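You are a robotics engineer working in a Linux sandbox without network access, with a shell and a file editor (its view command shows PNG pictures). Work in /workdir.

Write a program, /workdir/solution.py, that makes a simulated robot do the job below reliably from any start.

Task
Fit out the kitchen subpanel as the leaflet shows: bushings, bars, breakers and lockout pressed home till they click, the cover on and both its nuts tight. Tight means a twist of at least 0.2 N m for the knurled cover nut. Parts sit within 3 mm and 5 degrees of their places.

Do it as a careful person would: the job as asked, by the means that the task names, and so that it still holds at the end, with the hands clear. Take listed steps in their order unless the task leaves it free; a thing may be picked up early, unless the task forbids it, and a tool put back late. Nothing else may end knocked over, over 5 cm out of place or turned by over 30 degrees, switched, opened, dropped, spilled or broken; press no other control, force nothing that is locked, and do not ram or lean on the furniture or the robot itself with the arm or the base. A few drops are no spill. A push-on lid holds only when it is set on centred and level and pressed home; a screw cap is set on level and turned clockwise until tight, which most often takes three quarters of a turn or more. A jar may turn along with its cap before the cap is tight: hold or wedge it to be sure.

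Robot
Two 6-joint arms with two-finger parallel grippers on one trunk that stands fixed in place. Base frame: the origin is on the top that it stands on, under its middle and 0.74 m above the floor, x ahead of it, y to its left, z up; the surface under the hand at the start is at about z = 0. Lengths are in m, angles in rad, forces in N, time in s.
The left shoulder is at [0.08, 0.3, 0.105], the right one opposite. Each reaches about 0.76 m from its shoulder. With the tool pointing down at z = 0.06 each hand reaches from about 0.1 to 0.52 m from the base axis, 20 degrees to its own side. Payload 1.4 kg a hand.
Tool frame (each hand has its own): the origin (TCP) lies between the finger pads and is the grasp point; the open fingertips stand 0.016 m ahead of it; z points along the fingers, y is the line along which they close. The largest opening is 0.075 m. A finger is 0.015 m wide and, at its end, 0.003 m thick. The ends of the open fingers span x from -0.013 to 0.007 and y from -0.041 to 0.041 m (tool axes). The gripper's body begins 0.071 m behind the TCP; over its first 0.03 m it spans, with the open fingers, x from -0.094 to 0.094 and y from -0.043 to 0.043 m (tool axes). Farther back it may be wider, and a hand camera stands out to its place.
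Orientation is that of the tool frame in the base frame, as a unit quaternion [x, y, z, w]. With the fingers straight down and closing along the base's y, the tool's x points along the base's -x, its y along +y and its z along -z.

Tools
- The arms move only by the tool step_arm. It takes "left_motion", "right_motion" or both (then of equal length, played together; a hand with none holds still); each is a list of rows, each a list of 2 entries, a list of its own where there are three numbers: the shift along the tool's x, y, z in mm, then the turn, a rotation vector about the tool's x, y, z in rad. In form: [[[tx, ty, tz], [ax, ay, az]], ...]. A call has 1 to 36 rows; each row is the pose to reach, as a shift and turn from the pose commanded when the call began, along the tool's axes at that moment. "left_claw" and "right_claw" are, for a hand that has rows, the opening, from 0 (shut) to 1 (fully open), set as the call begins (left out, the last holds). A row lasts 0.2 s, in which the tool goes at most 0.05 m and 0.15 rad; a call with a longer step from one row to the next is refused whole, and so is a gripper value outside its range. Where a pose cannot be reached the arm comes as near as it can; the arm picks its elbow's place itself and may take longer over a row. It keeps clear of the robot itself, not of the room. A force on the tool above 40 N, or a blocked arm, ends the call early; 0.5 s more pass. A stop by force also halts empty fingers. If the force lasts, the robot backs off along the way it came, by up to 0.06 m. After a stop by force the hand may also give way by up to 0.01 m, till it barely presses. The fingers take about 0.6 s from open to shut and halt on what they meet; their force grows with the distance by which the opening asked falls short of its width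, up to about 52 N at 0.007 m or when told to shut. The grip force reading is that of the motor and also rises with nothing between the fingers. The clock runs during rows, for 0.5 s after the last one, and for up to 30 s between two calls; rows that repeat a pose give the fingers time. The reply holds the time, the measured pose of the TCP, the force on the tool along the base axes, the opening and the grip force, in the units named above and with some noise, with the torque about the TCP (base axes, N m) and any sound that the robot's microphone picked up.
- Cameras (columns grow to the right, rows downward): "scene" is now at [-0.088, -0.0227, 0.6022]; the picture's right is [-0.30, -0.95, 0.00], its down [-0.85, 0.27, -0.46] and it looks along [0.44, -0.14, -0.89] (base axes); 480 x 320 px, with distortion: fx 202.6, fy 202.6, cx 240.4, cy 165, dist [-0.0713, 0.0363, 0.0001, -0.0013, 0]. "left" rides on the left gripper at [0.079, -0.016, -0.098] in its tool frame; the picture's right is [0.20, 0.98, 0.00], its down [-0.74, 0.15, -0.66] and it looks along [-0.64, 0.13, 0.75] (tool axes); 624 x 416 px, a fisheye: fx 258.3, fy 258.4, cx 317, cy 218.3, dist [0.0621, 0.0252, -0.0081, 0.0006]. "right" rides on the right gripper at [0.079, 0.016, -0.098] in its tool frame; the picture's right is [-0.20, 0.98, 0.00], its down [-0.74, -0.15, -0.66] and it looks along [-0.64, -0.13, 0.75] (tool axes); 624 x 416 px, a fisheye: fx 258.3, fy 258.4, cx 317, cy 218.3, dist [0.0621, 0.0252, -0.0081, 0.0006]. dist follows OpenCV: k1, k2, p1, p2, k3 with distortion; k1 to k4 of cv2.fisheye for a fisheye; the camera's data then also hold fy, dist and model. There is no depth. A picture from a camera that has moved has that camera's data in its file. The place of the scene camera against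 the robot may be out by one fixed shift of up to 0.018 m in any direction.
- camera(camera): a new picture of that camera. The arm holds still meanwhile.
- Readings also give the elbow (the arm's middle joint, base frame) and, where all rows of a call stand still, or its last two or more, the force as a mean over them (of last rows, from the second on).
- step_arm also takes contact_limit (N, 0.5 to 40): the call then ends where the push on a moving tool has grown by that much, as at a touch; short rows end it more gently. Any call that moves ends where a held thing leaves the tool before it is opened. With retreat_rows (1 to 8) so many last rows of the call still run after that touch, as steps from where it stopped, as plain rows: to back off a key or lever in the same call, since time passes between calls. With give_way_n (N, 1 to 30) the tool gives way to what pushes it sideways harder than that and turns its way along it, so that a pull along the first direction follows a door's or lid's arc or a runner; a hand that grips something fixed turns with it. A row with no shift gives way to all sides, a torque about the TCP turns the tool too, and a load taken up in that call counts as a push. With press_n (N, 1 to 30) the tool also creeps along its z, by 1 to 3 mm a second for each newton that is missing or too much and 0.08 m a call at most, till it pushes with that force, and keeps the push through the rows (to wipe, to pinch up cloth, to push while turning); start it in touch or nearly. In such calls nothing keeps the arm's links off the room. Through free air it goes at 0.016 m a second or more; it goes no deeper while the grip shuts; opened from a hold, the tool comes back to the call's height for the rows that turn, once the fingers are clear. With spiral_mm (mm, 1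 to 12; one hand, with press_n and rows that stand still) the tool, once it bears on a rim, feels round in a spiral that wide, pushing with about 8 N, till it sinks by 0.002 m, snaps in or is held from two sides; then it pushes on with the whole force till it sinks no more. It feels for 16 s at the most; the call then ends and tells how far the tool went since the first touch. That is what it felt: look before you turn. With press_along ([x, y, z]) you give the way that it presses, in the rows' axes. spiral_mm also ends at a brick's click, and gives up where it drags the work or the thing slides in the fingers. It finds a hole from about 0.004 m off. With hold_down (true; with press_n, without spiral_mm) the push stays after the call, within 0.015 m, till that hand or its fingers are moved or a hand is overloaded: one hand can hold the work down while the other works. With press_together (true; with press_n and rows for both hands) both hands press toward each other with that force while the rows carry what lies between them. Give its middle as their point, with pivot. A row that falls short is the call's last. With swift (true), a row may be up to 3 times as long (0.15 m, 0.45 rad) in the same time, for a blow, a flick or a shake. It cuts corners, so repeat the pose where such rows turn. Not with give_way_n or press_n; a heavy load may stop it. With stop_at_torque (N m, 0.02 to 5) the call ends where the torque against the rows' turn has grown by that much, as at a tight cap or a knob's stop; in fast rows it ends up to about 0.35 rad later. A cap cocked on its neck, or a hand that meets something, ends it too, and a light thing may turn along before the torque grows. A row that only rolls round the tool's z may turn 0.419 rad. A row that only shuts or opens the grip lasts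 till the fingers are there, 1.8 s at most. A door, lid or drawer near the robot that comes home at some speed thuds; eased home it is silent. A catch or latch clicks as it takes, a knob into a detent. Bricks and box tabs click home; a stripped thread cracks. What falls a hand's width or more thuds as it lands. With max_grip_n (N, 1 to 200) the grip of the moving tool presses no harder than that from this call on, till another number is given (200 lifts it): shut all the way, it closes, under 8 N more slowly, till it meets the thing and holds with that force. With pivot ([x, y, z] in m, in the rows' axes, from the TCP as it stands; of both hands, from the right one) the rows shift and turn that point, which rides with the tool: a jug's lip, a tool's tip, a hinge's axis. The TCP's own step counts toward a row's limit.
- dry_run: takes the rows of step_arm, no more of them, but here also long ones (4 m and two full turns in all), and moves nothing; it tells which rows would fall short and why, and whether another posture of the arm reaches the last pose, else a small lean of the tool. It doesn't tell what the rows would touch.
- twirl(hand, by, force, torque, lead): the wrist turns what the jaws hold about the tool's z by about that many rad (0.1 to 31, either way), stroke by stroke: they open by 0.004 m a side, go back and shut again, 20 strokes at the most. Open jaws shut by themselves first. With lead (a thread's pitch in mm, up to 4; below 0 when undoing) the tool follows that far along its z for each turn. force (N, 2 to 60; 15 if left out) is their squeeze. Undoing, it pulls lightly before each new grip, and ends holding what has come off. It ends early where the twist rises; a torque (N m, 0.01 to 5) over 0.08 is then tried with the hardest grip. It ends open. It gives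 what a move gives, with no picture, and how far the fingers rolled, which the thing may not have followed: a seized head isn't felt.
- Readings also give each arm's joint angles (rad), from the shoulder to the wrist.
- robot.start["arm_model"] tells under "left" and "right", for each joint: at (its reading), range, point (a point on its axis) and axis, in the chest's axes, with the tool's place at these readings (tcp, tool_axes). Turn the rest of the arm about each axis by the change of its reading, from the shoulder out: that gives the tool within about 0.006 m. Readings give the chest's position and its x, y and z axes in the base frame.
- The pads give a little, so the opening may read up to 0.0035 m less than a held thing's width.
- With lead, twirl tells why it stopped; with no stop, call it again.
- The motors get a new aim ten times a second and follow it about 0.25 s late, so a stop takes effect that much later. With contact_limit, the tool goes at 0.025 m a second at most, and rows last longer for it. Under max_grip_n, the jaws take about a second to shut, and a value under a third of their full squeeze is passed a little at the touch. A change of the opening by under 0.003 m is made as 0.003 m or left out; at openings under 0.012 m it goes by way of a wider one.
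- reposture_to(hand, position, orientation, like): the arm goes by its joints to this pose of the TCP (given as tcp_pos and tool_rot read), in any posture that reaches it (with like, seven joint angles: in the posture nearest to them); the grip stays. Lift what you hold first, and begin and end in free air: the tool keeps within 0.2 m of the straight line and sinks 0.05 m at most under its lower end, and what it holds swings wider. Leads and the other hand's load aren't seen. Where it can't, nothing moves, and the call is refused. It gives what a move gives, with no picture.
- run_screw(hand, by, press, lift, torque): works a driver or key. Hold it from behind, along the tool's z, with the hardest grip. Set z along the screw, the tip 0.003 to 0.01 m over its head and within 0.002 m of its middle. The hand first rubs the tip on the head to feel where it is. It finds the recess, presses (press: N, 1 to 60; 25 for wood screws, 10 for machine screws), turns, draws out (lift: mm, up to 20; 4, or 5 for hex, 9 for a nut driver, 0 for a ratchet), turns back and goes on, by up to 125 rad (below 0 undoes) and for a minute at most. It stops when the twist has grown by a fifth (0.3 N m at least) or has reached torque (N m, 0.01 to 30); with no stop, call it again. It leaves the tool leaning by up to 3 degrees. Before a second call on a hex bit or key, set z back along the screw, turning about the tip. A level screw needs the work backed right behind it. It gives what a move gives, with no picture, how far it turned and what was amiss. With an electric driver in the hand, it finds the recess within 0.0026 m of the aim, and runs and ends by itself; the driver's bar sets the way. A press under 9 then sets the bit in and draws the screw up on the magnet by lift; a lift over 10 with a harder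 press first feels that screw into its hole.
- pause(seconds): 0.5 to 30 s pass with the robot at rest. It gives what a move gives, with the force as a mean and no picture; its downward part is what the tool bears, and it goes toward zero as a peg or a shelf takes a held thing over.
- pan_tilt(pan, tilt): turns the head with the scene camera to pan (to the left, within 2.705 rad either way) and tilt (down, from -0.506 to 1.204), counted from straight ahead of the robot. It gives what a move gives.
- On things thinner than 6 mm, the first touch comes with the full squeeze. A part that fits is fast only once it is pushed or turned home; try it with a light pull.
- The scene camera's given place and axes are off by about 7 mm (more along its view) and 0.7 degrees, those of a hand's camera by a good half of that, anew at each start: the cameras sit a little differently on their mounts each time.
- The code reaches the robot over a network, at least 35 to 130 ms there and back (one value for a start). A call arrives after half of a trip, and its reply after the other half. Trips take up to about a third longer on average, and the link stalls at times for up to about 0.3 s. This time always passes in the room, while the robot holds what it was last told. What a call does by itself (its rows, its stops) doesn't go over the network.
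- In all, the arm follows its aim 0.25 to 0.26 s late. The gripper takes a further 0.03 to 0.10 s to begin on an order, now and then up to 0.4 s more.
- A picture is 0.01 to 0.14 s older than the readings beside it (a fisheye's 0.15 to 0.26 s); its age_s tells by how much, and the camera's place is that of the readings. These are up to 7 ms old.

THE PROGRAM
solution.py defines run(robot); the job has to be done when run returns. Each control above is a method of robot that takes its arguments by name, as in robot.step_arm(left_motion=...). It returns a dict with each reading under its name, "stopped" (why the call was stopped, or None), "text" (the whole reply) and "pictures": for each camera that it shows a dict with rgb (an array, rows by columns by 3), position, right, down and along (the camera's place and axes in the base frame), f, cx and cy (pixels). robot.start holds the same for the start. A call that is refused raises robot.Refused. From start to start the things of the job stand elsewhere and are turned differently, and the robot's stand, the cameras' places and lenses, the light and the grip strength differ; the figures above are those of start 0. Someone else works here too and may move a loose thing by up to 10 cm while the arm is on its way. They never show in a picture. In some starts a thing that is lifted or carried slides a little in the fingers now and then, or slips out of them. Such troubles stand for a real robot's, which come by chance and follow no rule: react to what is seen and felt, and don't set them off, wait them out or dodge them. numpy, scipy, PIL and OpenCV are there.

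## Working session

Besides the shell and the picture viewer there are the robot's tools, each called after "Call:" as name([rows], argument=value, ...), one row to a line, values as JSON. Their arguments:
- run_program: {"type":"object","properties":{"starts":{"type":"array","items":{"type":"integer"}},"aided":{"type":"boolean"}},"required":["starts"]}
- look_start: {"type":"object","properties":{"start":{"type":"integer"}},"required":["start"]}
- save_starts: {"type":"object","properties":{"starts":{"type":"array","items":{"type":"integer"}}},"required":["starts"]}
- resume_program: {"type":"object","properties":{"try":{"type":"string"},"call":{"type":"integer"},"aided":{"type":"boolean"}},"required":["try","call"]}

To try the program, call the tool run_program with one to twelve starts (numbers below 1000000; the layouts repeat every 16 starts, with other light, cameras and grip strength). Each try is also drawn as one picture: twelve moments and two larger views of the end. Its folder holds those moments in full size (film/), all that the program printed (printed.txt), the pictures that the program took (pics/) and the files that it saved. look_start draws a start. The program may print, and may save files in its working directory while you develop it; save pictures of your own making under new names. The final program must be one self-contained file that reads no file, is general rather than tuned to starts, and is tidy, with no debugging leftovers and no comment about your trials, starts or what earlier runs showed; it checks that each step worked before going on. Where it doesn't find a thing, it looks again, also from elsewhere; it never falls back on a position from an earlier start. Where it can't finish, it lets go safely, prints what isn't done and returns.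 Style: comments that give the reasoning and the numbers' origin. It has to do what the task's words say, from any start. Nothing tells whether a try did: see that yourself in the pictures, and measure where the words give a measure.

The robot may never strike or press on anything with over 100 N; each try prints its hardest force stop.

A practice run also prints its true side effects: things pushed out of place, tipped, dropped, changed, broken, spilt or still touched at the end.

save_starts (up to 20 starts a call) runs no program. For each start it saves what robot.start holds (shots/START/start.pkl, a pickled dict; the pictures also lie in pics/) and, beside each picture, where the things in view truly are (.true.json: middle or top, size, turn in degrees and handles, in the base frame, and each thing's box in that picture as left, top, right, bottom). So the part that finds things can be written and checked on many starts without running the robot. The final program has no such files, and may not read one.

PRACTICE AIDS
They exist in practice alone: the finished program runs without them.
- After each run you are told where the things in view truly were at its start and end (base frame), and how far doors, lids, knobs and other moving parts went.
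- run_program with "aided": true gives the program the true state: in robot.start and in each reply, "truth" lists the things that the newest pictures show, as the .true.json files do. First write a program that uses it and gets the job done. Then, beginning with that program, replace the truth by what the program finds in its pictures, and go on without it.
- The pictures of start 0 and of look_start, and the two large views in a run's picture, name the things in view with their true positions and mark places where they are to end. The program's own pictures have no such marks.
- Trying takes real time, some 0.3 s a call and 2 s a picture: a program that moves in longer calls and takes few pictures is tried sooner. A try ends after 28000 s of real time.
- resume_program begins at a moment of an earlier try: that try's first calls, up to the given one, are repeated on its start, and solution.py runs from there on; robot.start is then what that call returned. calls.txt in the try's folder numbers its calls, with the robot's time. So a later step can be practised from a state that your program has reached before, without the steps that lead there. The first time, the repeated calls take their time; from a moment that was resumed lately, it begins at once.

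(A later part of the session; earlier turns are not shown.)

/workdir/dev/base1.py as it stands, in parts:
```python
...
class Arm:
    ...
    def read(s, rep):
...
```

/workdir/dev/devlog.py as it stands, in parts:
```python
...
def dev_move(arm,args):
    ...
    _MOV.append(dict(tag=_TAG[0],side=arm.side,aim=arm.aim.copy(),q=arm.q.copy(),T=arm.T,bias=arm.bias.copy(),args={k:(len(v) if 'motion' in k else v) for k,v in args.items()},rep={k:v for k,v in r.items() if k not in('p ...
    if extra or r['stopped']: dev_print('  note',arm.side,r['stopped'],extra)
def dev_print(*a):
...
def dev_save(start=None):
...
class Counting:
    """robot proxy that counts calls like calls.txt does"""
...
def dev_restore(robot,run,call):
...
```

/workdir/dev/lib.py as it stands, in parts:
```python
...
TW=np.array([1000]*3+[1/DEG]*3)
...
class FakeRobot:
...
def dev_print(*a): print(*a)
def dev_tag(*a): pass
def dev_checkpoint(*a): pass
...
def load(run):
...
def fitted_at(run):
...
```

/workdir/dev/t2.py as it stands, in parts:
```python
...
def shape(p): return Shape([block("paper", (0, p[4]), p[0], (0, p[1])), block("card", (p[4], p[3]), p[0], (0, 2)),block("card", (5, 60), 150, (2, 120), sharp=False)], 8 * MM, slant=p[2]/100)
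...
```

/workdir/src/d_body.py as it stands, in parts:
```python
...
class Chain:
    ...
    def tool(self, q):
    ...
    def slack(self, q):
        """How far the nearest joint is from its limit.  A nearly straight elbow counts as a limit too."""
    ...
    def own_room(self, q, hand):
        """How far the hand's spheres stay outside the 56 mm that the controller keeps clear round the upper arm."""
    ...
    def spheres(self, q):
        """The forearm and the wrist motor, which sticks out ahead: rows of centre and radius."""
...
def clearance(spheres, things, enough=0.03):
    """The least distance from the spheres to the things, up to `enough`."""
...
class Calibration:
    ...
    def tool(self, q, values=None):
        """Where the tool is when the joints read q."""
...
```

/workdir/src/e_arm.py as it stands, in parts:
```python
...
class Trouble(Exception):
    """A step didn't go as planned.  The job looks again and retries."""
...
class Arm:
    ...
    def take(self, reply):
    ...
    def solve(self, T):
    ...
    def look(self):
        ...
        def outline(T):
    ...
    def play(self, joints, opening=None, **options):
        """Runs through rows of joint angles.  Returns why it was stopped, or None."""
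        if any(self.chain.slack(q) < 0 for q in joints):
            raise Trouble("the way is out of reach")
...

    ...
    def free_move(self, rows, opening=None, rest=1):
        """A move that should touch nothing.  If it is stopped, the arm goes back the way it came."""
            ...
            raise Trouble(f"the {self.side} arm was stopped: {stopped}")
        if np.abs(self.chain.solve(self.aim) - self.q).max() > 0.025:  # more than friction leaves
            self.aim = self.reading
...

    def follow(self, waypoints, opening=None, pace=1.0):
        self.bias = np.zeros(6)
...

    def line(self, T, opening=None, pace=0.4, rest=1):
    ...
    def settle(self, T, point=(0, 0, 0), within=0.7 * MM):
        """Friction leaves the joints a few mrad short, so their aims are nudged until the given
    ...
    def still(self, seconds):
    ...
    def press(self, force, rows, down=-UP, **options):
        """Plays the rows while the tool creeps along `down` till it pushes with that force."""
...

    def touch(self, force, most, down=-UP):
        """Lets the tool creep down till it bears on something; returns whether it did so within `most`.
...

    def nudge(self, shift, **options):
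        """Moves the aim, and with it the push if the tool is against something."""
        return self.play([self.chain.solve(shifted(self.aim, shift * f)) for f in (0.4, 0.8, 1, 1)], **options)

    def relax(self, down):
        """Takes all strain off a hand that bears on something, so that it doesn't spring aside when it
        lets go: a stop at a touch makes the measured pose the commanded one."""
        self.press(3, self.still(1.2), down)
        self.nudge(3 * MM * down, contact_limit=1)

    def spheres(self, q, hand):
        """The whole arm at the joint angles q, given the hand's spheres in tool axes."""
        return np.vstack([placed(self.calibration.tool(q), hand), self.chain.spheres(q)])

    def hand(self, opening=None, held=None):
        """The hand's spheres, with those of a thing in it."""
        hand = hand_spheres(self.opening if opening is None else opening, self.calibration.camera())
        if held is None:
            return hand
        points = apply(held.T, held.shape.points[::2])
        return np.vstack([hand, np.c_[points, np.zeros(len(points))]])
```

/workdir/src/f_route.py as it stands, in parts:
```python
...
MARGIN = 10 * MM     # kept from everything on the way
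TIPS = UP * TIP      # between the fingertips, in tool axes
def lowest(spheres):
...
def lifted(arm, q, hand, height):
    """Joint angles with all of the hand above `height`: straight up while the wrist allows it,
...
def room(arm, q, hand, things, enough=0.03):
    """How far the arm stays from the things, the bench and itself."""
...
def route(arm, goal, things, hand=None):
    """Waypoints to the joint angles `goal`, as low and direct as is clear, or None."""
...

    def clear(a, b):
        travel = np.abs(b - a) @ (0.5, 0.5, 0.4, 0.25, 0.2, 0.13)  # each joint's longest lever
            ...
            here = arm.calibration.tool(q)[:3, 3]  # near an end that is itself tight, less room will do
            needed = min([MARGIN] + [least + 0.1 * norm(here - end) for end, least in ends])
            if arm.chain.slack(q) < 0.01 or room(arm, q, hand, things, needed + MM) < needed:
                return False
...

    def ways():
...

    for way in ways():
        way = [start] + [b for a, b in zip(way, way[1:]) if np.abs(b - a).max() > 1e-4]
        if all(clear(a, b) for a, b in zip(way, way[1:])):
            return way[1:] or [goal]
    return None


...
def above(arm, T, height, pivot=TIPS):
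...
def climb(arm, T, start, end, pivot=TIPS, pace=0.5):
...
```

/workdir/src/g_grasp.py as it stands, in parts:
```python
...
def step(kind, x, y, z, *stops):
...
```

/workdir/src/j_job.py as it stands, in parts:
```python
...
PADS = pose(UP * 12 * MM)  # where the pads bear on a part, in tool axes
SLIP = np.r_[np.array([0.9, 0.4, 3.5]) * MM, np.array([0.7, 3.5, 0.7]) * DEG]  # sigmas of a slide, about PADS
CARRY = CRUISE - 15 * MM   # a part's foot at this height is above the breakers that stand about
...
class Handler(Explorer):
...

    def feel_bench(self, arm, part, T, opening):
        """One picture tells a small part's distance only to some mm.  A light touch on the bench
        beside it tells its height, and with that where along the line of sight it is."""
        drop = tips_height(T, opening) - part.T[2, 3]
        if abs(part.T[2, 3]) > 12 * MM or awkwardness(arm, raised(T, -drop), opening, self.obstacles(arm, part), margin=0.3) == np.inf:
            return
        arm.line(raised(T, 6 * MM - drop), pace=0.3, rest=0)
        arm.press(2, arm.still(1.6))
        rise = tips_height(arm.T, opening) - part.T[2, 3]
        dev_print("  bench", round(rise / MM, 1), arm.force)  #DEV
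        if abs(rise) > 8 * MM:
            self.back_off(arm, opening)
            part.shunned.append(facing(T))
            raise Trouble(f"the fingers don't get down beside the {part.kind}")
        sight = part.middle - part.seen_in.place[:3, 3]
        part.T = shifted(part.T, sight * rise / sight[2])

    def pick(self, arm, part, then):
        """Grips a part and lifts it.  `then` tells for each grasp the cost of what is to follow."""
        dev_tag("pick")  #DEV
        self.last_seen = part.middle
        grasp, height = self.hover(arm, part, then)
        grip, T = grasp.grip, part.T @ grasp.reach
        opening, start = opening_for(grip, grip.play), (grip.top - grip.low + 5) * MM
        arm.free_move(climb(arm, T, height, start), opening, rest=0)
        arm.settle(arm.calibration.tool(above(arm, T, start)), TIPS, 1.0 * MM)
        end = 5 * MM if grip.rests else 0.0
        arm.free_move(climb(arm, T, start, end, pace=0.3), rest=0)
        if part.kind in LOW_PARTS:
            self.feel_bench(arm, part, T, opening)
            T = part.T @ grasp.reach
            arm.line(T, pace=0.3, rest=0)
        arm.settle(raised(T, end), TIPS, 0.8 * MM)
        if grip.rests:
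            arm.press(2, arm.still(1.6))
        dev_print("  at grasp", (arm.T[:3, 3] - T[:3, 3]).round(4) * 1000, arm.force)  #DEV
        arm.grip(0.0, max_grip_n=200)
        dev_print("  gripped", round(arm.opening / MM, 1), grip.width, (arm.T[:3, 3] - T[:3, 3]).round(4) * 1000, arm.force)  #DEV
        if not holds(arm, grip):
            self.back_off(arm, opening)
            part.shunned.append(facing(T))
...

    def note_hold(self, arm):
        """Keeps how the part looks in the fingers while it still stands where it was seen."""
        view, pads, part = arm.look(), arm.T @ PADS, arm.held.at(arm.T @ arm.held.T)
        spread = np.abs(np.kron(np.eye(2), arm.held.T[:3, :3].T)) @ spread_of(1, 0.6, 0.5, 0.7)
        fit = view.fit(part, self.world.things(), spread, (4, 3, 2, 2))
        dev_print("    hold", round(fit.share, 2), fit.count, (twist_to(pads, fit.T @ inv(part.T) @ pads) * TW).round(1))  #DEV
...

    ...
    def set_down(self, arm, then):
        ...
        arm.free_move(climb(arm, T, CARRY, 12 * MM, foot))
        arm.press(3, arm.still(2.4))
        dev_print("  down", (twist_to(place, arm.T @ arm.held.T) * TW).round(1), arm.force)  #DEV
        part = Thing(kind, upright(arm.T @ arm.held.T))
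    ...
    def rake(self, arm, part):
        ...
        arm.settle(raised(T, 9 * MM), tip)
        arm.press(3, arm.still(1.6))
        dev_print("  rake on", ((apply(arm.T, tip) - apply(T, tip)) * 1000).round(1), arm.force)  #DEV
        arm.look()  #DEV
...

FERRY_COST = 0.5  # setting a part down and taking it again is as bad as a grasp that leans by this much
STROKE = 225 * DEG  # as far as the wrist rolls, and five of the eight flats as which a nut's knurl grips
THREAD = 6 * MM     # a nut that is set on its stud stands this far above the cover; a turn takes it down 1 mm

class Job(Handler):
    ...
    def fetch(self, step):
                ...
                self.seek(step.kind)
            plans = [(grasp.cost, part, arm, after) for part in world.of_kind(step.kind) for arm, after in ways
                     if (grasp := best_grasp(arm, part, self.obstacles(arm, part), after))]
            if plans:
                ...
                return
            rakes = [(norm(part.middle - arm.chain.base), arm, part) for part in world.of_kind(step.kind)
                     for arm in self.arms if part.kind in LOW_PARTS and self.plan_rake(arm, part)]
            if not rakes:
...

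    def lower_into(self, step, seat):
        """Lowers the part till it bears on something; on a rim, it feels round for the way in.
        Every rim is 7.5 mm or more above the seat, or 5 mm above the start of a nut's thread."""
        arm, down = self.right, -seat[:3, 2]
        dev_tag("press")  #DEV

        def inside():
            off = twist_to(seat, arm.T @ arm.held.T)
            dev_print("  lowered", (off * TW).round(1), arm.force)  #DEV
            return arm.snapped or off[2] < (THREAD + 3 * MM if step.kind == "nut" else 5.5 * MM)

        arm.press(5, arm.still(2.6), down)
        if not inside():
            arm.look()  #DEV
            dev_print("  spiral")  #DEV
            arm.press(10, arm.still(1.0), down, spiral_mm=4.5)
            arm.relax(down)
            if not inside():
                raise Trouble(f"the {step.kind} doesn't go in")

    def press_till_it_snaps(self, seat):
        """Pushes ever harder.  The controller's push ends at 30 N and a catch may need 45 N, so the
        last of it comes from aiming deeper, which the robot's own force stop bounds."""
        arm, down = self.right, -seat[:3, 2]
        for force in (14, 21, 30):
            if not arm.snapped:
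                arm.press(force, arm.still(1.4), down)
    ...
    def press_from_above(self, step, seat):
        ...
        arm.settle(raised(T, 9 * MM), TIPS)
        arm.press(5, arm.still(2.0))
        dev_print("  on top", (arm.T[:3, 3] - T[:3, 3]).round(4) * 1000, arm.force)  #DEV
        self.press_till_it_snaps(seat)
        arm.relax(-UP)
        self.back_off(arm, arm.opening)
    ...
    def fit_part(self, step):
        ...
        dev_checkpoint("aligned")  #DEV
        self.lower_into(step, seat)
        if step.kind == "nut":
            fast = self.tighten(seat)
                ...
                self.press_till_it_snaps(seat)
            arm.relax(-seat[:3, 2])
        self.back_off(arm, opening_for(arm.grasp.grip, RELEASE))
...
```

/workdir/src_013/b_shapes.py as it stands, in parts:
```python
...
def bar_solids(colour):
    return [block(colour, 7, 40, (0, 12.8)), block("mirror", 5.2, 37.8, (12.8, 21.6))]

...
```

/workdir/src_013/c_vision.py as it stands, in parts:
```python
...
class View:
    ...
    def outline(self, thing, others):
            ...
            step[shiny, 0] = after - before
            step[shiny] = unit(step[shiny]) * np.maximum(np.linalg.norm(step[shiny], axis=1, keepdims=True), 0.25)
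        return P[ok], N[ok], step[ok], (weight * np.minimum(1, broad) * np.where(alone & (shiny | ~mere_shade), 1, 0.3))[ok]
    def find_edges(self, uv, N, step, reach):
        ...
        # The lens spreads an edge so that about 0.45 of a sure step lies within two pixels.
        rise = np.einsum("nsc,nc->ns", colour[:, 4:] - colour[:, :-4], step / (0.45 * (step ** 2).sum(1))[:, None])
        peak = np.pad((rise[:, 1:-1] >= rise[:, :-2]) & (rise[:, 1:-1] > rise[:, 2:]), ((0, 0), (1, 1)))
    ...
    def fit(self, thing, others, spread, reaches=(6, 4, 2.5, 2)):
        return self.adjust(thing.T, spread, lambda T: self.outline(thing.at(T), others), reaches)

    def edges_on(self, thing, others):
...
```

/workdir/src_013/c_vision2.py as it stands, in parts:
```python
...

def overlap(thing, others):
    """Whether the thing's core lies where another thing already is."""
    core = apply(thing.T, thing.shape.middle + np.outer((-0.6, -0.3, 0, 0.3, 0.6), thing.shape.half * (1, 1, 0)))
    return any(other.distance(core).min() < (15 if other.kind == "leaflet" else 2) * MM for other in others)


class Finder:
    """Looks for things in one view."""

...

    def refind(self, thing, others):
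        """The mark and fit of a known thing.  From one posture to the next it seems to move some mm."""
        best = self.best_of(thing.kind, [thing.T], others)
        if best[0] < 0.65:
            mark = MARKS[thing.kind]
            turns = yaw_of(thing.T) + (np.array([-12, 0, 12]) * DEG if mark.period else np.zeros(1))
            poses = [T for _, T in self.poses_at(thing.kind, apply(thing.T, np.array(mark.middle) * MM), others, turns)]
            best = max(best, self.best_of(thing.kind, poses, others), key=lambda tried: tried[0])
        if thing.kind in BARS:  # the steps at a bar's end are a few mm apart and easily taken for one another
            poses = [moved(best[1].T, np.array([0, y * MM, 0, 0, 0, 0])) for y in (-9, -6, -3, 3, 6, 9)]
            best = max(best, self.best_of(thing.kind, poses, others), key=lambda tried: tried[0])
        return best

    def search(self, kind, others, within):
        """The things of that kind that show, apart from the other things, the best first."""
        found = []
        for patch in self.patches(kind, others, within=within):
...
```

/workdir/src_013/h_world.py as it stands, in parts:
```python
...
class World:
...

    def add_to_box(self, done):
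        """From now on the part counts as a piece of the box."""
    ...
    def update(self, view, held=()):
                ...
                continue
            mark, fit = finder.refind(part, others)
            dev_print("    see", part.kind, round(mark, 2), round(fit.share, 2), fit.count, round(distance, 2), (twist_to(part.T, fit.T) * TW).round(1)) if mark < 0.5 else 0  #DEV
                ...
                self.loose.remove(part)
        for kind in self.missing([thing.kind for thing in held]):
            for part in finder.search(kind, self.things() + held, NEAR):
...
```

```bash
cd /workdir; cat > dev/ed.py <<'E'
def sub(f,a,b,n=1):
    f='/workdir/src/'+f; s=open(f).read(); assert s.count(a)>=1,(f,a); assert n==0 or s.count(a)==n,(f,a,s.count(a)); open(f,'w').write(s.replace(a,b))
def between(f,a,b,new):
    f='/workdir/src/'+f; s=open(f).read(); assert s.count(a)==1,(f,a,s.count(a)); i=s.index(a); j=s.index(b,i+1) if b else len(s); open(f,'w').write(s[:i]+new+s[j:])
E
cd dev; python - <<'E'
from ed import *
f='e_arm.py'
between(f,'        if np.abs(self.chain.solve(self.aim) - self.q).max() > 0.025','    def follow','''        if self.aim_guessed or norm(twist_to(self.aim, self.reading)[:3]) > 15 * MM:  # more than friction leaves
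            self.aim, self.aim_guessed = pose(self.reading[:3, 3], self.aim[:3, :3]), False

''')
between(f,'    def touch(self','    def spheres','''    def nudge(self, shift, **options):
        """Moves the aim, and with it the push if the tool is against something."""
        return self.play([self.chain.solve(shifted(self.aim, shift * f)) for f in (0.4, 0.8, 1, 1)], **options)

    def touch(self, force, most=0.0, down=-UP):
        """Lets the tool creep till it bears on something with that force, or has gone `most` and more.
        In free air it goes at least 1.5 mm a second for each newton."""
        first, seconds = self.reading[:3, 3] @ down, np.clip(most / MM / 3 / force + 0.6, 1.2, 3.0)
        while True:
            before = self.reading[:3, 3] @ down
            self.press(force, self.still(seconds), down)
            now = self.reading[:3, 3] @ down
            if now - before < 0.7 * MM * force * seconds or now - first > most:
                break
            seconds = 1.0
        # A stop at a touch makes the measured pose the commanded one.  That takes all strain off the
        # hand, so that it doesn't spring aside when it lets go.
        self.nudge(3 * MM * down, contact_limit=1)

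''')
f='j_job.py'
between(f,'    def feel_bench','    def note_hold','''    def feel_bench(self, arm, part, T, opening):
        """One picture tells a small part's distance only to some mm.  A light touch on the bench
        beside it tells its height, and with that where along the line of sight it is."""
        drop = tips_height(T, opening) - part.T[2, 3]
        if abs(part.T[2, 3]) > 12 * MM or awkwardness(arm, raised(T, -drop), opening, self.obstacles(arm, part), margin=0.3) == np.inf:
            return
        arm.line(raised(T, 10 * MM - drop), pace=0.3, rest=0)
        arm.touch(4, 19 * MM)
        rise = tips_height(arm.T, opening) - part.T[2, 3]
        dev_print("  bench", round(rise / MM, 1), arm.force)  #DEV
        if abs(rise) > 8.5 * MM:
            self.back_off(arm, opening)
            part.shunned.append(facing(T))
            raise Trouble(f"the fingers don't get down beside the {part.kind}")
        sight = part.middle - part.seen_in.place[:3, 3]
        part.T = shifted(part.T, sight * rise / sight[2])

    def pick(self, arm, part, then):
        """Grips a part and lifts it.  `then` tells for each grasp the cost of what is to follow."""
        dev_tag("pick")  #DEV
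        self.last_seen = part.middle
        grasp, height = self.hover(arm, part, then)
        grip, T = grasp.grip, part.T @ grasp.reach
        opening, start = opening_for(grip, grip.play), (grip.top - grip.low + 5) * MM
        arm.free_move(climb(arm, T, height, start), opening, rest=0)
        arm.settle(arm.calibration.tool(above(arm, T, start)), TIPS, 1.0 * MM)
        if part.kind in LOW_PARTS:
            self.feel_bench(arm, part, T, opening)
        T = raised(part.T @ grasp.reach, 6 * MM * grip.rests)
        arm.line(T, pace=0.3, rest=0)
        arm.settle(T, TIPS, 0.8 * MM)
        if grip.rests:
            arm.touch(4, 12 * MM)
        dev_print("  at grasp", (arm.T[:3, 3] - (part.T @ grasp.reach)[:3, 3]).round(4) * 1000, arm.force)  #DEV
        arm.grip(0.0, max_grip_n=200)
        dev_print("  gripped", round(arm.opening / MM, 1), grip.width, (arm.T[:3, 3] - (part.T @ grasp.reach)[:3, 3]).round(4) * 1000, arm.force)  #DEV
        if not holds(arm, grip):
            self.back_off(arm, opening)
            part.shunned.append(facing(T))
            raise Trouble(f"the fingers missed the {part.kind}")
        self.world.loose.remove(part)
        # The pads centre the part between them; along them it stays where the hand came to stand.
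        hold = grasp.hold if grip.rests else moved(grasp.hold, twist_to(T, arm.T) * (1, 0, 1, 0, 1, 0))
        arm.held, arm.grasp, self.last_seen = Thing(part.kind, inv(hold)), grasp, part.middle
        self.note_hold(arm)
        arm.free_move(climb(arm, arm.T, 0, max(CARRY - part.T[2, 3], 20 * MM), arm.held.T[:3, 3]), rest=0)

''')
sub(f,'''        spread = np.abs(np.kron(np.eye(2), arm.held.T[:3, :3].T)) @ spread_of(1, 0.6, 0.5, 0.7)
''','''        spread = np.abs(np.kron(np.eye(2), arm.held.T[:3, :3].T)) @ (spread_of(1, 0.7, 0.5, 0.7) * (1.5, 0.7, 1, 1, 1, 1))
''')
sub(f,"arm.press(3, arm.still(2.4))\n","arm.touch(4, 24 * MM)\n")
sub(f,"arm.press(3, arm.still(1.6))\n        dev_print(\"  rake on\"","arm.touch(4, 18 * MM)\n        dev_print(\"  rake on\"")
between(f,'    def lower_into','    def press_till','''    def lower_into(self, step, seat):
        """Lowers the part till it bears on something.  If that is a rim, it is lifted and tried a little to the
        side: the wrist is too soft to slide it there.  Returns where the seat is found to be.
        Every rim is 7.5 mm or more above the seat, or 5 mm above the start of a nut's thread."""
        arm, down, stop = self.right, -seat[:3, 2], step.stops[-1]
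        dev_tag("press")  #DEV
        # The camera is least sure of the way that it faces, most of all along a bar.
        aside = flat(0, 0, facing(arm.T))[:3, :2] * (3.5 if step.kind in BARS else 2.2, 1.8) * MM
        for peck in PECKS:
            place = shifted(seat, aside @ peck)
            if peck != PECKS[0]:
                arm.line(raised(arm.T, stop - twist_to(seat, arm.T @ arm.held.T)[2]), rest=0)
                T = raised(place @ inv(arm.held.T), stop)
                arm.line(T, rest=0)
                arm.settle(T, arm.held.T[:3, 3], 0.5 * MM)
            arm.touch(5, stop + 4 * MM, down)
            if step.kind in BARS:  # with one end on the rim it tips between the pads
                self.see_held(arm, arm.look())
            off = twist_to(seat, arm.T @ arm.held.T)
            dev_print("  lowered", peck, (off * TW).round(1), arm.force)  #DEV
            if arm.snapped or off[2] < (THREAD + 2.5 * MM if step.kind == "nut" else 5.5 * MM) and norm(off[3:5]) < 2.5 * DEG:
                return place
            arm.look()  #DEV
        raise Trouble(f"the {step.kind} doesn't go in")

''')
sub(f,"""        arm.press(5, arm.still(2.0))
        dev_print("  on top\"""","""        arm.touch(5, 12 * MM)
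        dev_print("  on top\"""")
sub(f,"arm.relax(-UP)","arm.touch(3)")
sub(f,"arm.relax(-seat[:3, 2])","arm.touch(3, down=-seat[:3, 2])")
sub(f,"        self.lower_into(step, seat)\n","        seat = self.lower_into(step, seat)\n")
sub(f,"THREAD = 6 * MM ","PECKS = [(0, 0), (1, 0), (-1, 0), (0, 1), (0, -1), (2, 0), (-2, 0), (1, 1), (-1, -1), (1, -1), (-1, 1)]\nTHREAD = 6 * MM ")
f='b_shapes.py'
sub(f,'(0, 12.8)), block("mirror", 5.2, 37.8, (12.8, 21.6))','(0, 12.3)), block("mirror", 5.2, 37.8, (12.3, 21.6))')
f='c_vision.py'
sub(f,'''        return self.adjust(thing.T, spread, lambda T: self.outline(thing.at(T), others), reaches)
''','''        """The steps at a bar's end are a few mm apart and easily taken for one another, so a bar gets several starts."""
        shifts = np.array([0, -3.5, 3.5, -7, 7] if thing.kind in BARS and along else [0]) * MM
        fits = [self.adjust(thing.T @ pose((0, y, 0)), spread, lambda T: self.outline(thing.at(T), others), reaches) for y in shifts]
        return max(fits, key=lambda fit: fit.share - 5 * abs(twist_to(thing.T, fit.T)[1]))
''')
sub(f," and along else"," else")
sub(f,"step[shiny] = unit(step[shiny]) * np.maximum(np.linalg.norm(step[shiny], axis=1, keepdims=True), 0.25)","step[shiny] = unit(step[shiny] + 1e-6) * np.maximum(np.linalg.norm(step[shiny], axis=1, keepdims=True), 0.25)")
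sub(f,"step / (0.45 * (step ** 2).sum(1))[:, None]","step / (0.45 * (step ** 2).sum(1) + 1e-9)[:, None]")
f='c_vision2.py'
between(f,'def overlap','class Finder','''def overlap(thing, others):
    """Whether the thing's core, at its middle's height or just above the bench, lies where another thing already is."""
    core = apply(thing.T, thing.shape.middle + np.outer((-0.6, -0.3, 0, 0.3, 0.6), thing.shape.half * (1, 1, 0)))
    return any(other.distance(np.vstack([core, core * (1, 1, 0) + UP * (other.T[2, 3] + MM)])).min()
               < (15 if other.kind == "leaflet" else 2) * MM for other in others)


''')
between(f,'    def refind','    def search','''    def refind(self, thing, others):
        """Whether a known thing is there (above 0) or gone (below 0), and its fit.  From one posture to the next it
        seems to move some mm.  In shade its colours may fail to match, so many good edges will do alone."""
        def surety(tried):
            mark, fit = tried
            return max(min(mark - 0.42, fit.share - 0.45), (fit.share - 0.72) if fit.count >= 45 else -1)

        best = self.confirm(thing.kind, thing.T, others)
        if surety(best) < 0.2:
            mark = MARKS[thing.kind]
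            turns = yaw_of(thing.T) + (np.array([-12, 0, 12]) * DEG if mark.period else np.zeros(1))
            poses = [T for _, T in self.poses_at(thing.kind, apply(thing.T, np.array(mark.middle) * MM), others, turns)]
            best = max([best] + [self.confirm(thing.kind, T, others) for T in poses], key=surety)
        return surety(best), best[1]

''')
f='h_world.py'
between(f,'            mark, fit = finder.refind','        for kind in self.missing([thing','''            surety, fit = finder.refind(part, others)
            dev_print("    see", part.kind, round(surety, 2), round(fit.share, 2), fit.count, round(distance, 2), (twist_to(part.T, fit.T) * TW).round(1)) if surety < 0.08 else 0  #DEV
            if surety > 0:
                part.T = fit.T
                self.note(part, finder, others)
            if surety < -0.12 and fit.share < 0.55 or part.kind in BARS and overlap(part, self.of_kind("cover")):
                self.loose.remove(part)  # the cover's white strip can pass for a bar
''')
E
grep -n "relax\|best_of" ../src/*.py; python t34.py 2>&1 | grep pick | cut -c1-100
```

```text
../src/c_vision2.py:147:    def best_of(self, kind, poses, others):
../src/c_vision2.py:178:            mark, fit = self.best_of(kind, [T for match, T in self.poses_at(kind, patch, around) if match > 0.05], around)
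010_start7 53 ground pick l best 0.84 y  1.1 z -0.5 n93 next 0.53 y -5.7
010_start9 61 neutral pick r best 0.80 y  0.3 z -0.0 n84 next 0.53 y-11.1
010_start9 69 ground pick l best 0.78 y  0.9 z -0.1 n78 next 0.37 y -8.6
010_start10 41 neutral pick r best 0.78 y -0.9 z -0.1 n60 next 0.57 y  1.7
013_start4 52 neutral pick r best 0.79 y -4.9 z -0.3 n107 next 0.56 y 10.7
013_start4 84 ground pick l best 0.75 y  1.3 z -0.4 n72 next 0.40 y -7.2
013_start4 88 ground pick r best 0.70 y -2.7 z -0.1 n80 next 0.36 y  7.2
013_start5 42 neutral pick r best 0.80 y -1.0 z -0.7 n77 next 0.59 y  4.7
013_start5 48 ground pick l best 0.76 y  2.1 z -0.1 n67 next 0.47 y -6.3
013_start5 52 ground pick r best 0.76 y -1.1 z  0.5 n81 next 0.73 y -4.9
013_start14 64 neutral pick r best 0.75 y  1.2 z  0.3 n102 next 0.54 y -3.5
013_start14 70 ground pick l best 0.89 y -1.5 z -0.1 n81 next 0.50 y  1.9
013_start14 74 ground pick r best 0.74 y  2.6 z -0.2 n81 next 0.49 y -1.0
```

```bash
cd /workdir/dev; python - <<'E'
from ed import *
f='j_job.py'
sub(f,"(spread_of(1, 0.7, 0.5, 0.7) * (1.5, 0.7, 1, 1, 1, 1))","GRIPPED")
sub(f,"SLIP = np.r_[np.array([0.9, 0.4, 3.5]) * MM, np.array([0.7, 3.5, 0.7]) * DEG]  # sigmas of a slide, about PADS",
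"""GRIPPED = np.r_[np.array([1.5, 0.7, 0.7]) * MM, np.array([0.5, 0.5, 0.7]) * DEG]  # sigmas of a part's pose as it is gripped
SLIP = np.r_[np.array([0.9, 0.4, 3.5]) * MM, np.array([0.7, 3.5, 0.7]) * DEG]     # and of a slide, about PADS""")
E
grep -B6 -A3 "no clear way" ../runs/013_start5/dev.txt | cut -c1-150 | head -40;  grep -B6 -A3 "no clear way" ../runs/013_start14/dev.txt | cut -c1-150 | head -24
```

```text
[764s p93 m391]   note right None ['stops so far: 1, the hardest at 43 N']
[764s p93 m391]   at grasp [0.1 0.4 1.1] [-2.6 -4.  -1.3]
[766s p93 m392]   note right None ['stops so far: 1, the hardest at 43 N']
[766s p93 m392]   gripped 13.7 13.2 [-0.7 -0.5 -0.1] [ 3.1  5.7 -0.3]
[766s p94 m392]     hold 0.83 556 [-1.3  0.1 -0.7 -0.3 -0.6 -0.3]
[768s p94 m393]   note right None ['stops so far: 1, the hardest at 43 N']
[768s p94 m393] TROUBLE no clear way for the right arm
[769s p95 m394]   note right None ['stops so far: 1, the hardest at 43 N']
[769s p95 m394] TROUBLE no clear way for the right arm
[771s p96 m395]   note right None ['stops so far: 1, the hardest at 43 N']
[771s p96 m395]   set down at [0.2  0.08 0.  ] -60 0.24
[771s p96 m395] TROUBLE IN RECOVERY no clear way for the right arm
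[771s p96 m395] TROUBLE no clear way for the right arm
[778s p97 m396]   note right None ['stops so far: 1, the hardest at 43 N']
[783s p97 m397]   note right None ['stops so far: 1, the hardest at 43 N']
[783s p98 m397]     held 4472 0.87 [ 0.  -0.1 -0. ] 0.87 [ 0.  -0.1 -0. ] 13.7
[832s p120 m407]   pick left nut 24 [-0.5 -1.5 -1.2  0.   0.   0. ] z 0.8 cost 1.14 lean 0.15 0.0
[842s p120 m415]   bench 0.0 [ 7.9 -2.2  2.8]
[847s p120 m420]   at grasp [-1.9  0.8 -2.9] [10.2 -3.2  0.9]
[849s p120 m421]   gripped 23.4 25 [-0.2  0.7 -0.1] [-6.7  2.3  0.7]
[849s p121 m421]     hold 0.75 51 [-0.3  0.1 -0.2 -0.  -0.1 -0. ]
[851s p121 m422]   set down at [0.2  0.04 0.  ] -150 0.21
[851s p121 m422] TROUBLE no clear way for the left arm
[853s p122 m423]   set down at [0.2  0.04 0.  ] -150 0.21
[860s p123 m424]     held 450 0.72 [ 0.  -0.1 -0.3] 0.73 [ 0.2 -0.3  0.2] 23.4
[865s p123 m426]   down [ 0.   1.4  5.3  0.5 -0.2  0.2] [ 0.4 -0.7  6.5]
```

```bash
cd /workdir/dev; cat > t36.py <<'E'
from lib import *
def job_at(run,pi,mi):
    log,mov,st=load(run); job=Job(FakeRobot(st)); fitted=fitted_at(run); e=log[pi]; w=job.world
    w.box=Thing('box',e['things'][0][1]); w.leaflet=Thing('leaflet',e['things'][1][1])
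    for p,k in fitted:
        if p<=pi: w.add_to_box(STEPS[k])
    w.loose=[Thing(k,T) for k,T in e['things'][5:]]
    m=mov[mi]; arm=job.right if m['side']=='right' else job.left; arm.take({**m['rep'],'text':''}); arm.aim=m['aim']; arm.calibration.values=e['cal']
    arm.held=e['held'] and Thing(*e['held']); return job,arm
if __name__=='__main__':
    job,arm=job_at('013_start5',93,392); w=job.world
    print([ (t.kind,t.T[:2,3].round(2).tolist()) for t in job.obstacles(arm)])
    hand=arm.hand(held=arm.held); sp=arm.spheres(arm.q,hand); print('q',arm.q,'low',lowest(sp),[(t.kind,round(clearance(sp,[t]),3)) for t in job.obstacles(arm) if clearance(sp,[t])<0.03],arm.chain.own_room(arm.q,hand))
    goal=above(arm,w.box.T@STEPS[13].seat@inv(arm.held.T),0.034,arm.held.T[:3,3]); print(goal,room(arm,goal,hand,job.obstacles(arm)))
    for h in (0.09,0.115,0.15):
        up=lifted(arm,arm.q,hand,h); dn=lifted(arm,goal,hand,h)
        for name,a,b in (('rise',arm.q,up),('mid',up,dn),('down',dn,goal)):
            print(h,name,[(min((round(clearance(arm.spheres(q,hand),[t])*1000),t.kind[:4]) for t in job.obstacles(arm)),round(arm.chain.slack(q),2)) for q in np.linspace(a,b,5)])
    print(route(arm,goal,job.obstacles(arm),hand))
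    job,arm=job_at('013_start14',120,420); hand=arm.hand(held=arm.held); sp=arm.spheres(arm.q,hand); print('q',arm.q,arm.chain.slack(arm.q),'low',lowest(sp),[(t.kind,round(clearance(sp,[t]),3)) for t in job.obstacles(arm) if clearance(sp,[t])<0.03])
E
python t36.py | sed 's/np.float64//g'
```

```text
[('box', [0.34, -0.2]), ('leaflet', [0.55, -0.24]), ('mast', [0.0, 0.0]), ('pedestal', [0.06, -0.3]), ('pedestal', [0.06, 0.3]), ('nut', [0.66, 0.03]), ('lockout', [0.16, -0.55]), ('nut', [0.45, 0.11]), ('parked arm', [0.06, 0.3])]
q [ 1.123  0.683 -0.428  0.01   0.22   0.701] low 0.0586275311165719 [] 0.13364788674804728
[ 0.318  1.563 -1.571  0.067  0.314  1.271] 0.012881452135951654
0.09 rise [((30, 'box'), (0.13)), ((30, 'box'), (0.13)), ((18, 'park'), (0.13)), ((7, 'park'), (0.13)), ((5, 'park'), (0.13))]
0.09 mid [((5, 'park'), (0.13)), ((30, 'box'), (0.23)), ((30, 'box'), (0.24)), ((28, 'box'), (0.26)), ((13, 'box'), (0.27))]
0.09 down [((13, 'box'), (0.27)), ((13, 'box'), (0.27)), ((13, 'box'), (0.27)), ((13, 'box'), (0.27)), ((13, 'box'), (0.27))]
0.115 rise [((30, 'box'), (0.13)), ((21, 'park'), (0.13)), ((5, 'park'), (0.13)), ((5, 'park'), (0.13)), ((7, 'park'), (0.13))]
0.115 mid [((7, 'park'), (0.13)), ((30, 'box'), (0.21)), ((30, 'box'), (0.21)), ((30, 'box'), (0.2)), ((30, 'box'), (0.2))]
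0.115 down [((30, 'box'), (0.2)), ((25, 'box'), (0.22)), ((21, 'box'), (0.23)), ((17, 'box'), (0.25)), ((13, 'box'), (0.27))]
0.15 rise [((30, 'box'), (0.13)), ((9, 'park'), (0.13)), ((6, 'park'), (0.13)), ((8, 'park'), (0.13)), ((11, 'park'), (0.13))]
0.15 mid [((11, 'park'), (0.13)), ((30, 'box'), (0.19)), ((30, 'box'), (0.17)), ((30, 'box'), (0.14)), ((30, 'box'), (0.12))]
0.15 down [((30, 'box'), (0.12)), ((30, 'box'), (0.16)), ((30, 'box'), (0.2)), ((29, 'box'), (0.23)), ((13, 'box'), (0.27))]
None
q [-0.387  0.482 -0.378 -0.044 -0.147  1.922] 0.07847582430213967 low 0.000676451829226328 [('leaflet', (0.018))]
```

```bash
cd /workdir/dev; cat > t37.py <<'E'
from t36 import *
job,arm=job_at('013_start14',120,421); hand=arm.hand(held=arm.held); O=job.obstacles(arm)
sp=arm.spheres(arm.q,hand); print('q',arm.q,arm.chain.slack(arm.q),'low',lowest(sp),[(t.kind,round(clearance(sp,[t]),3)) for t in O if clearance(sp,[t])<0.03])
place=flat(0.2,0.04,-150*DEG); goal=above(arm,place@inv(arm.held.T),CARRY,arm.held.T[:3,3]); print(goal,room(arm,goal,hand,O))
for h in (0.09,0.115,0.15):
    up=lifted(arm,arm.q,hand,h); dn=lifted(arm,goal,hand,h)
    for name,a,b in (('rise',arm.q,up),('mid',up,dn),('down',dn,goal)):
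        print(h,name,[(min((round(clearance(arm.spheres(q,hand),[t])*1000),t.kind[:4]) for t in O),round(arm.chain.slack(q),2)) for q in np.linspace(a,b,6)])
print(route(arm,goal,O,hand))
E
python t37.py | sed 's/np.float64//g'
```

```text
q [-0.384  0.589 -0.303 -0.129 -0.153  1.926] 0.003213325976915371 low 0.07323678289005296 []
[-1.062  1.175 -1.257 -0.065 -0.013 -0.025] 0.03
0.09 rise [((30, 'box'), (0.0)), ((30, 'box'), (0.0)), ((30, 'box'), (0.0)), ((30, 'box'), (0.0)), ((30, 'box'), (0.0)), ((30, 'box'), (0.0))]
0.09 mid [((30, 'box'), (0.0)), ((30, 'box'), (0.09)), ((30, 'box'), (0.09)), ((30, 'box'), (0.1)), ((30, 'box'), (0.11)), ((30, 'box'), (0.12))]
0.09 down [((30, 'box'), (0.12)), ((30, 'box'), (0.13)), ((30, 'box'), (0.13)), ((30, 'box'), (0.13)), ((30, 'box'), (0.14)), ((30, 'box'), (0.14))]
0.115 rise [((30, 'box'), (0.0)), ((30, 'box'), (0.0)), ((30, 'box'), (0.0)), ((30, 'box'), (0.0)), ((30, 'box'), (0.0)), ((30, 'box'), (0.0))]
0.115 mid [((30, 'box'), (0.0)), ((30, 'box'), (0.09)), ((30, 'box'), (0.1)), ((30, 'box'), (0.11)), ((30, 'box'), (0.12)), ((30, 'box'), (0.13))]
0.115 down [((30, 'box'), (0.13)), ((30, 'box'), (0.13)), ((30, 'box'), (0.13)), ((30, 'box'), (0.13)), ((30, 'box'), (0.14)), ((30, 'box'), (0.14))]
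0.15 rise [((30, 'box'), (0.0)), ((30, 'box'), (0.0)), ((30, 'box'), (0.0)), ((30, 'box'), (0.0)), ((30, 'box'), (0.0)), ((30, 'box'), (0.0))]
0.15 mid [((30, 'box'), (0.0)), ((30, 'box'), (0.09)), ((30, 'box'), (0.1)), ((30, 'box'), (0.11)), ((30, 'box'), (0.12)), ((30, 'box'), (0.13))]
0.15 down [((30, 'box'), (0.13)), ((30, 'box'), (0.13)), ((30, 'box'), (0.13)), ((30, 'box'), (0.14)), ((30, 'box'), (0.14)), ((30, 'box'), (0.14))]
None
```

```bash
cd /workdir/dev; python - <<'E'
from ed import *
f='e_arm.py'
sub(f,"if any(self.chain.slack(q) < 0 for q in joints):","if any(self.chain.slack(q) < -0.1 for q in joints):")
f='f_route.py'
sub(f,"    def clear(a, b):","    def clear(a, b, margin):")
sub(f,"needed = min([MARGIN] + [","needed = min([margin] + [")
sub(f,"if arm.chain.slack(q) < 0.01 or room","if arm.chain.slack(q) < min(0.01, arm.chain.slack(start)) or room")
sub(f,'''    for way in ways():
        way = [start] + [b for a, b in zip(way, way[1:]) if np.abs(b - a).max() > 1e-4]
        if all(clear(a, b) for a, b in zip(way, way[1:])):
            return way[1:] or [goal]
''','''    for margin in (MARGIN, 0.4 * MARGIN):
        for way in ways():
            way = [start] + [b for a, b in zip(way, way[1:]) if np.abs(b - a).max() > 1e-4]
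            if all(clear(a, b, margin) for a, b in zip(way, way[1:])):
                return way[1:] or [goal]
''')
f='j_job.py'
sub(f,'''            plans = [(grasp.cost, part, arm, after) for part in world.of_kind(step.kind) for arm, after in ways
''','''            # One that has come to lie in the box would be in the way of the others.
            parts = [part for part in world.of_kind(step.kind) if world.in_box(part)] or world.of_kind(step.kind)
            plans = [(grasp.cost, part, arm, after) for part in parts for arm, after in ways
''')
sub(f,"arm, part) for part in world.of_kind(step.kind)\n","arm, part) for part in parts\n")
s=open('/workdir/src/j_job.py').read()
s+='''
    def do(self, step):
        """After a trouble the same hold gets a second try; then the part is set down and taken anew."""
        for attempt in range(ATTEMPTS):
            try:
                if attempt:
                    self.recover(step, keep=attempt % 2 == 1)
                return self.fit_part(step)
            except MISHAPS as trouble:
                dev_trouble(trouble)  #DEV
                why = trouble
        raise Trouble(why)

    def finish(self, step):
        """Sets down what is still held, and takes the hands clear."""
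        for _ in range(3):
            try:
                if step:
                    self.recover(step, keep=False)
                return self.go(self.out, self.parked(self.out))
            except MISHAPS as trouble:
                dev_trouble(trouble)  #DEV
                print(f"The {self.out.side} arm didn't get clear: {trouble}.")


def run(robot):
    job, step = Job(robot), None
    try:
        job.get_ready()
        for step in STEPS:
            job.do(step)
        step = None
        print("All parts are in, the cover is on, both nuts are tight and the lockout is on.")
    except MISHAPS as trouble:
        left = STEPS[len(job.world.fitted):]
        print(f"Stopped, as {trouble}.  Not fitted: {', '.join(step.kind for step in left)}.")
    if job.out:
        job.finish(step)
'''
open('/workdir/src/j_job.py','w').write(s)
sub(f,"FERRY_COST = 0.5 ","""ATTEMPTS = 8
MISHAPS = (Trouble, ValueError, IndexError, cv2.error)  # a fit on a useless picture may also fail in the numbers
FERRY_COST = 0.5 """)
f='h_world.py'
sub(f,'''    def add_to_box(self''','''    def in_box(self, part):
        return (np.abs(apply(inv(self.box.T), part.middle)[:2]) < (0.1, 0.135)).all()

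    def add_to_box(self''')
E
cat >> devlog.py <<'E'
def dev_trouble(t):
    import traceback
    dev_print('TROUBLE',t if isinstance(t,Trouble) else traceback.format_exc())
E
echo "def dev_trouble(t): print('TROUBLE',t)" >> lib.py
cat > e6.py <<'E'
import traceback
RESUME=None
def run(robot):
    if RESUME: job=dev_restore(robot,*RESUME)
    else: job=Job(Counting(robot)); _JOB[0]=job; job.dev_things=lambda: job.world.things()
    stp=None
    try:
        try:
            if not RESUME: job.get_ready()
            for k,stp in enumerate(STEPS):
                if any(stp is d for d in job.world.fitted): continue
                dev_print('=====',k,stp.kind,'cpu',round(_time.process_time())); dev_checkpoint()
                job.do(stp)
            stp=None
        except MISHAPS as t: dev_print('GAVE UP',t if isinstance(t,Trouble) else traceback.format_exc())
        job.finish(stp)
        dev_print('FINISHED',len(job.world.fitted))
    except Exception: dev_print(traceback.format_exc())
    finally: dev_save(job.robot.start)
E
sed -i "s/    if extra or r\['stopped'\]: dev_print/    extra=[l for l in extra if 'stops so far' not in l]\n    if extra or r['stopped'] and 'contact_limit' not in args: dev_print/" devlog.py; cat sum.py; (python t9.py 0 1 2 3 4 5 6 7 > ../tmp/o1.txt & python t9.py 8 9 10 11 12 13 14 15 > ../tmp/o2.txt; wait; cat ../tmp/o1.txt ../tmp/o2.txt | cut -c1-330)
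```

```text
import sys,glob,re
# sum.py run... : the noteworthy lines;  sum.py run a b : all lines (but noise) between times a and b
def clean(l):
    l=re.sub(r",? ?'stops so far[^']*'","",l.rstrip())
    if 'note' in l and (l.endswith('None []') or 'changed by as much' in l): return None
    l=l.replace('; the commanded pose is now the measured one','').replace(' (right hand)','').replace(' (the readings are from after the stop)','').replace('hand out of reach, approached as far as the arm can','OOR')
    return re.sub(r'  +',' ',l)
args=sys.argv[1:]
span=None
if len(args)==3 and args[1].isdigit() and '_' in args[0]: span=(int(args[1]),int(args[2])); args=args[:1]
for r in args:
  for d in sorted(glob.glob(f'/workdir/runs/{r}'+('' if '_' in r else '*'))):
    print('##',d.split('/')[-1]); head=None; n=0
    for l in open(d+'/dev.txt'):
        l=clean(l)
        if not l: continue
        if span:
            m=re.match(r'\[(\d+)s',l)
            if not m or span[0]<=int(m.group(1))<=span[1]: print(l[:210])
            continue
        if '=====' in l: head=' '.join(l.split('=====')[1].split()[:2]); n=0; continue
        if 'DONE' in l and l.endswith('1'): continue
        if not re.search('TROUBLE|SLID|note|spiral$|Trace|Error|on top|DONE|UNSEEN|GAVE UP|FINISHED|raked|File',l) or re.search(r"heard: (snap|click)'\]$|torque",l): continue
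        n+=1
        if n>14 and not re.search('GAVE|FINISHED|Error|File',l): continue
        print((f'<{head}> ' if head else '   ')+l[:140]); head=None
0 bus bus bus:.2/.0 bus:.3/.0 neu:.2/.1 gro:L:.2/.1 mai yel blu whi:.2/.0 yel yel:.1/.0 blu cov:.3/.0 nut:L:.7/.0 nut:L:.8/.0 11
1 bus bus bus [bushing [ 0.132 -0.349] r=0.087 rake [] 2s] neu:.6/.1 gro:L:.2/.0 mai yel blu whi:.2/.0 yel yel blu cov:.3/.0 nut:L:.4/.0 nut:L:.6/.0 12
2 bus bus bus [bushing [ 0.197 -0.277] r=0.139 rake [] 6s] neu:.6/.0 gro:.6/.0 mai yel blu whi:.2/.0 yel:.1/.0 yel:.2/.0 blu cov:.3/.0 nut:L:.4/.0 nut:R:.1/.0 18
3 bus bus bus bus:.2/.0 neu:.1/.0 gro:L mai yel blu whi:.2/.0 yel yel:.1/.0 blu cov:.2/.0 nut:L:.4/.0 [nut [0.649 0.005] r=0.659 rake [('left', 0.05, np.float64(1.0), array([-0.043,  0.042]))] 0s] 11
4 bus bus bus [bushing [ 0.264 -0.354] r=0.211 rake [] 0s] neu:.6/.1 gro:L:.0/.1 mai yel blu whi:.1/.0 yel yel blu cov:.4/.0 nut:L:.6/.0 [nut [0.675 0.028] r=0.673 rake [('right', 0.05, np.float64(1.0), array([-0.053, -0.028])), ('left', 0.0, np.float64(0.8), array([-0.055,  0.024]))] 0s] 12
5 bus bus bus bus:.2/.0 neu:.0/.3 gro:L:.2/.0 mai yel blu whi:.5/.0 yel yel:.1/.0 blu cov:.3/.0 nut:L [nut [0.664 0.026] r=0.663 rake [('left', 0.0, np.float64(0.8), array([-0.055,  0.025]))] 1s] 11
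6 bus bus bus bus:.2/.0 neu:.0/.2 gro:.3/.0 mai yel blu whi:.6/.0 yel:.1/.0 yel:.2/.0 blu cov nut nut:R:.6/.0 10
7 bus bus bus [bushing [ 0.187 -0.324] r=0.129 rake [] 7s] neu:.3/.0 gro:L:.3/.0 mai yel blu whi:.3/.0 yel:.1/.0 yel:.1/.0 blu cov:.3/.0 nut:L:.5/.0 nut:L:.8/.0 18
8 bus bus bus:.2/.0 bus:.3/.0 neu:.7/.0 gro:.7/.0 mai yel blu whi:.2/.0 yel:.1/.0 yel:.3/.0 blu cov:.3/.0 nut nut:L:.5/.0 12
9 bus bus bus bus:.1/.0 neu gro:L:.0/.1 mai yel blu whi:.1/.0 yel yel blu:R2:.2/.1 cov:.3/.0 nut:L:.5/.0 nut:L:.6/.0 15
10 bus bus bus [bushing [ 0.175 -0.31 ] r=0.115 rake [] 2s] neu:L gro:L mai yel blu whi:.1/.0 yel yel blu cov:.4/.0 nut nut:L 14
11 bus bus bus bus:.3/.0 neu:.2/.0 gro:L mai yel blu whi:.1/.0 yel yel blu cov:.4/.0 nut:L:.4/.0 nut:L:.7/.0 11
12 bus bus bus bus:.2/.0 neu:.3/.0 gro:L mai yel blu whi:.5/.0 yel yel blu cov:.2/.0 nut [nut [0.677 0.02 ] r=0.678 rake [('right', 0.075, np.float64(1.1), array([-0.06 ,  0.007])), ('left', 0.0, np.float64(0.8), array([-0.055,  0.025]))] 0s] 13
13 bus bus bus bus:.2/.0 neu:.0/.3 gro:L mai yel blu whi:.5/.0 yel yel:.2/.0 blu cov:.2/.0 nut:L nut:L:.7/.0 11
14 bus bus bus [bushing [ 0.151 -0.306] r=0.091 rake [] 3s] neu:.6/.0 gro:L mai yel blu whi:.2/.0 yel yel blu cov:.4/.0 nut:L:.4/.0 [nut [0.619 0.015] r=0.627 rake [('right', 0.05, np.float64(1.0), array([-0.06 ,  0.005])), ('left', 0.0, np.float64(0.6), array([-0.053,  0.027]))] 0s] 13
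15 bus bus bus bus:.3/.0 neu:.5/.0 gro:L mai yel blu whi:.4/.0 yel yel:.1/.0 blu cov:.3/.0 nut:L:.6/.0 [nut [ 0.443 -0.093] r=0.435 rake [] 0s] 13
```

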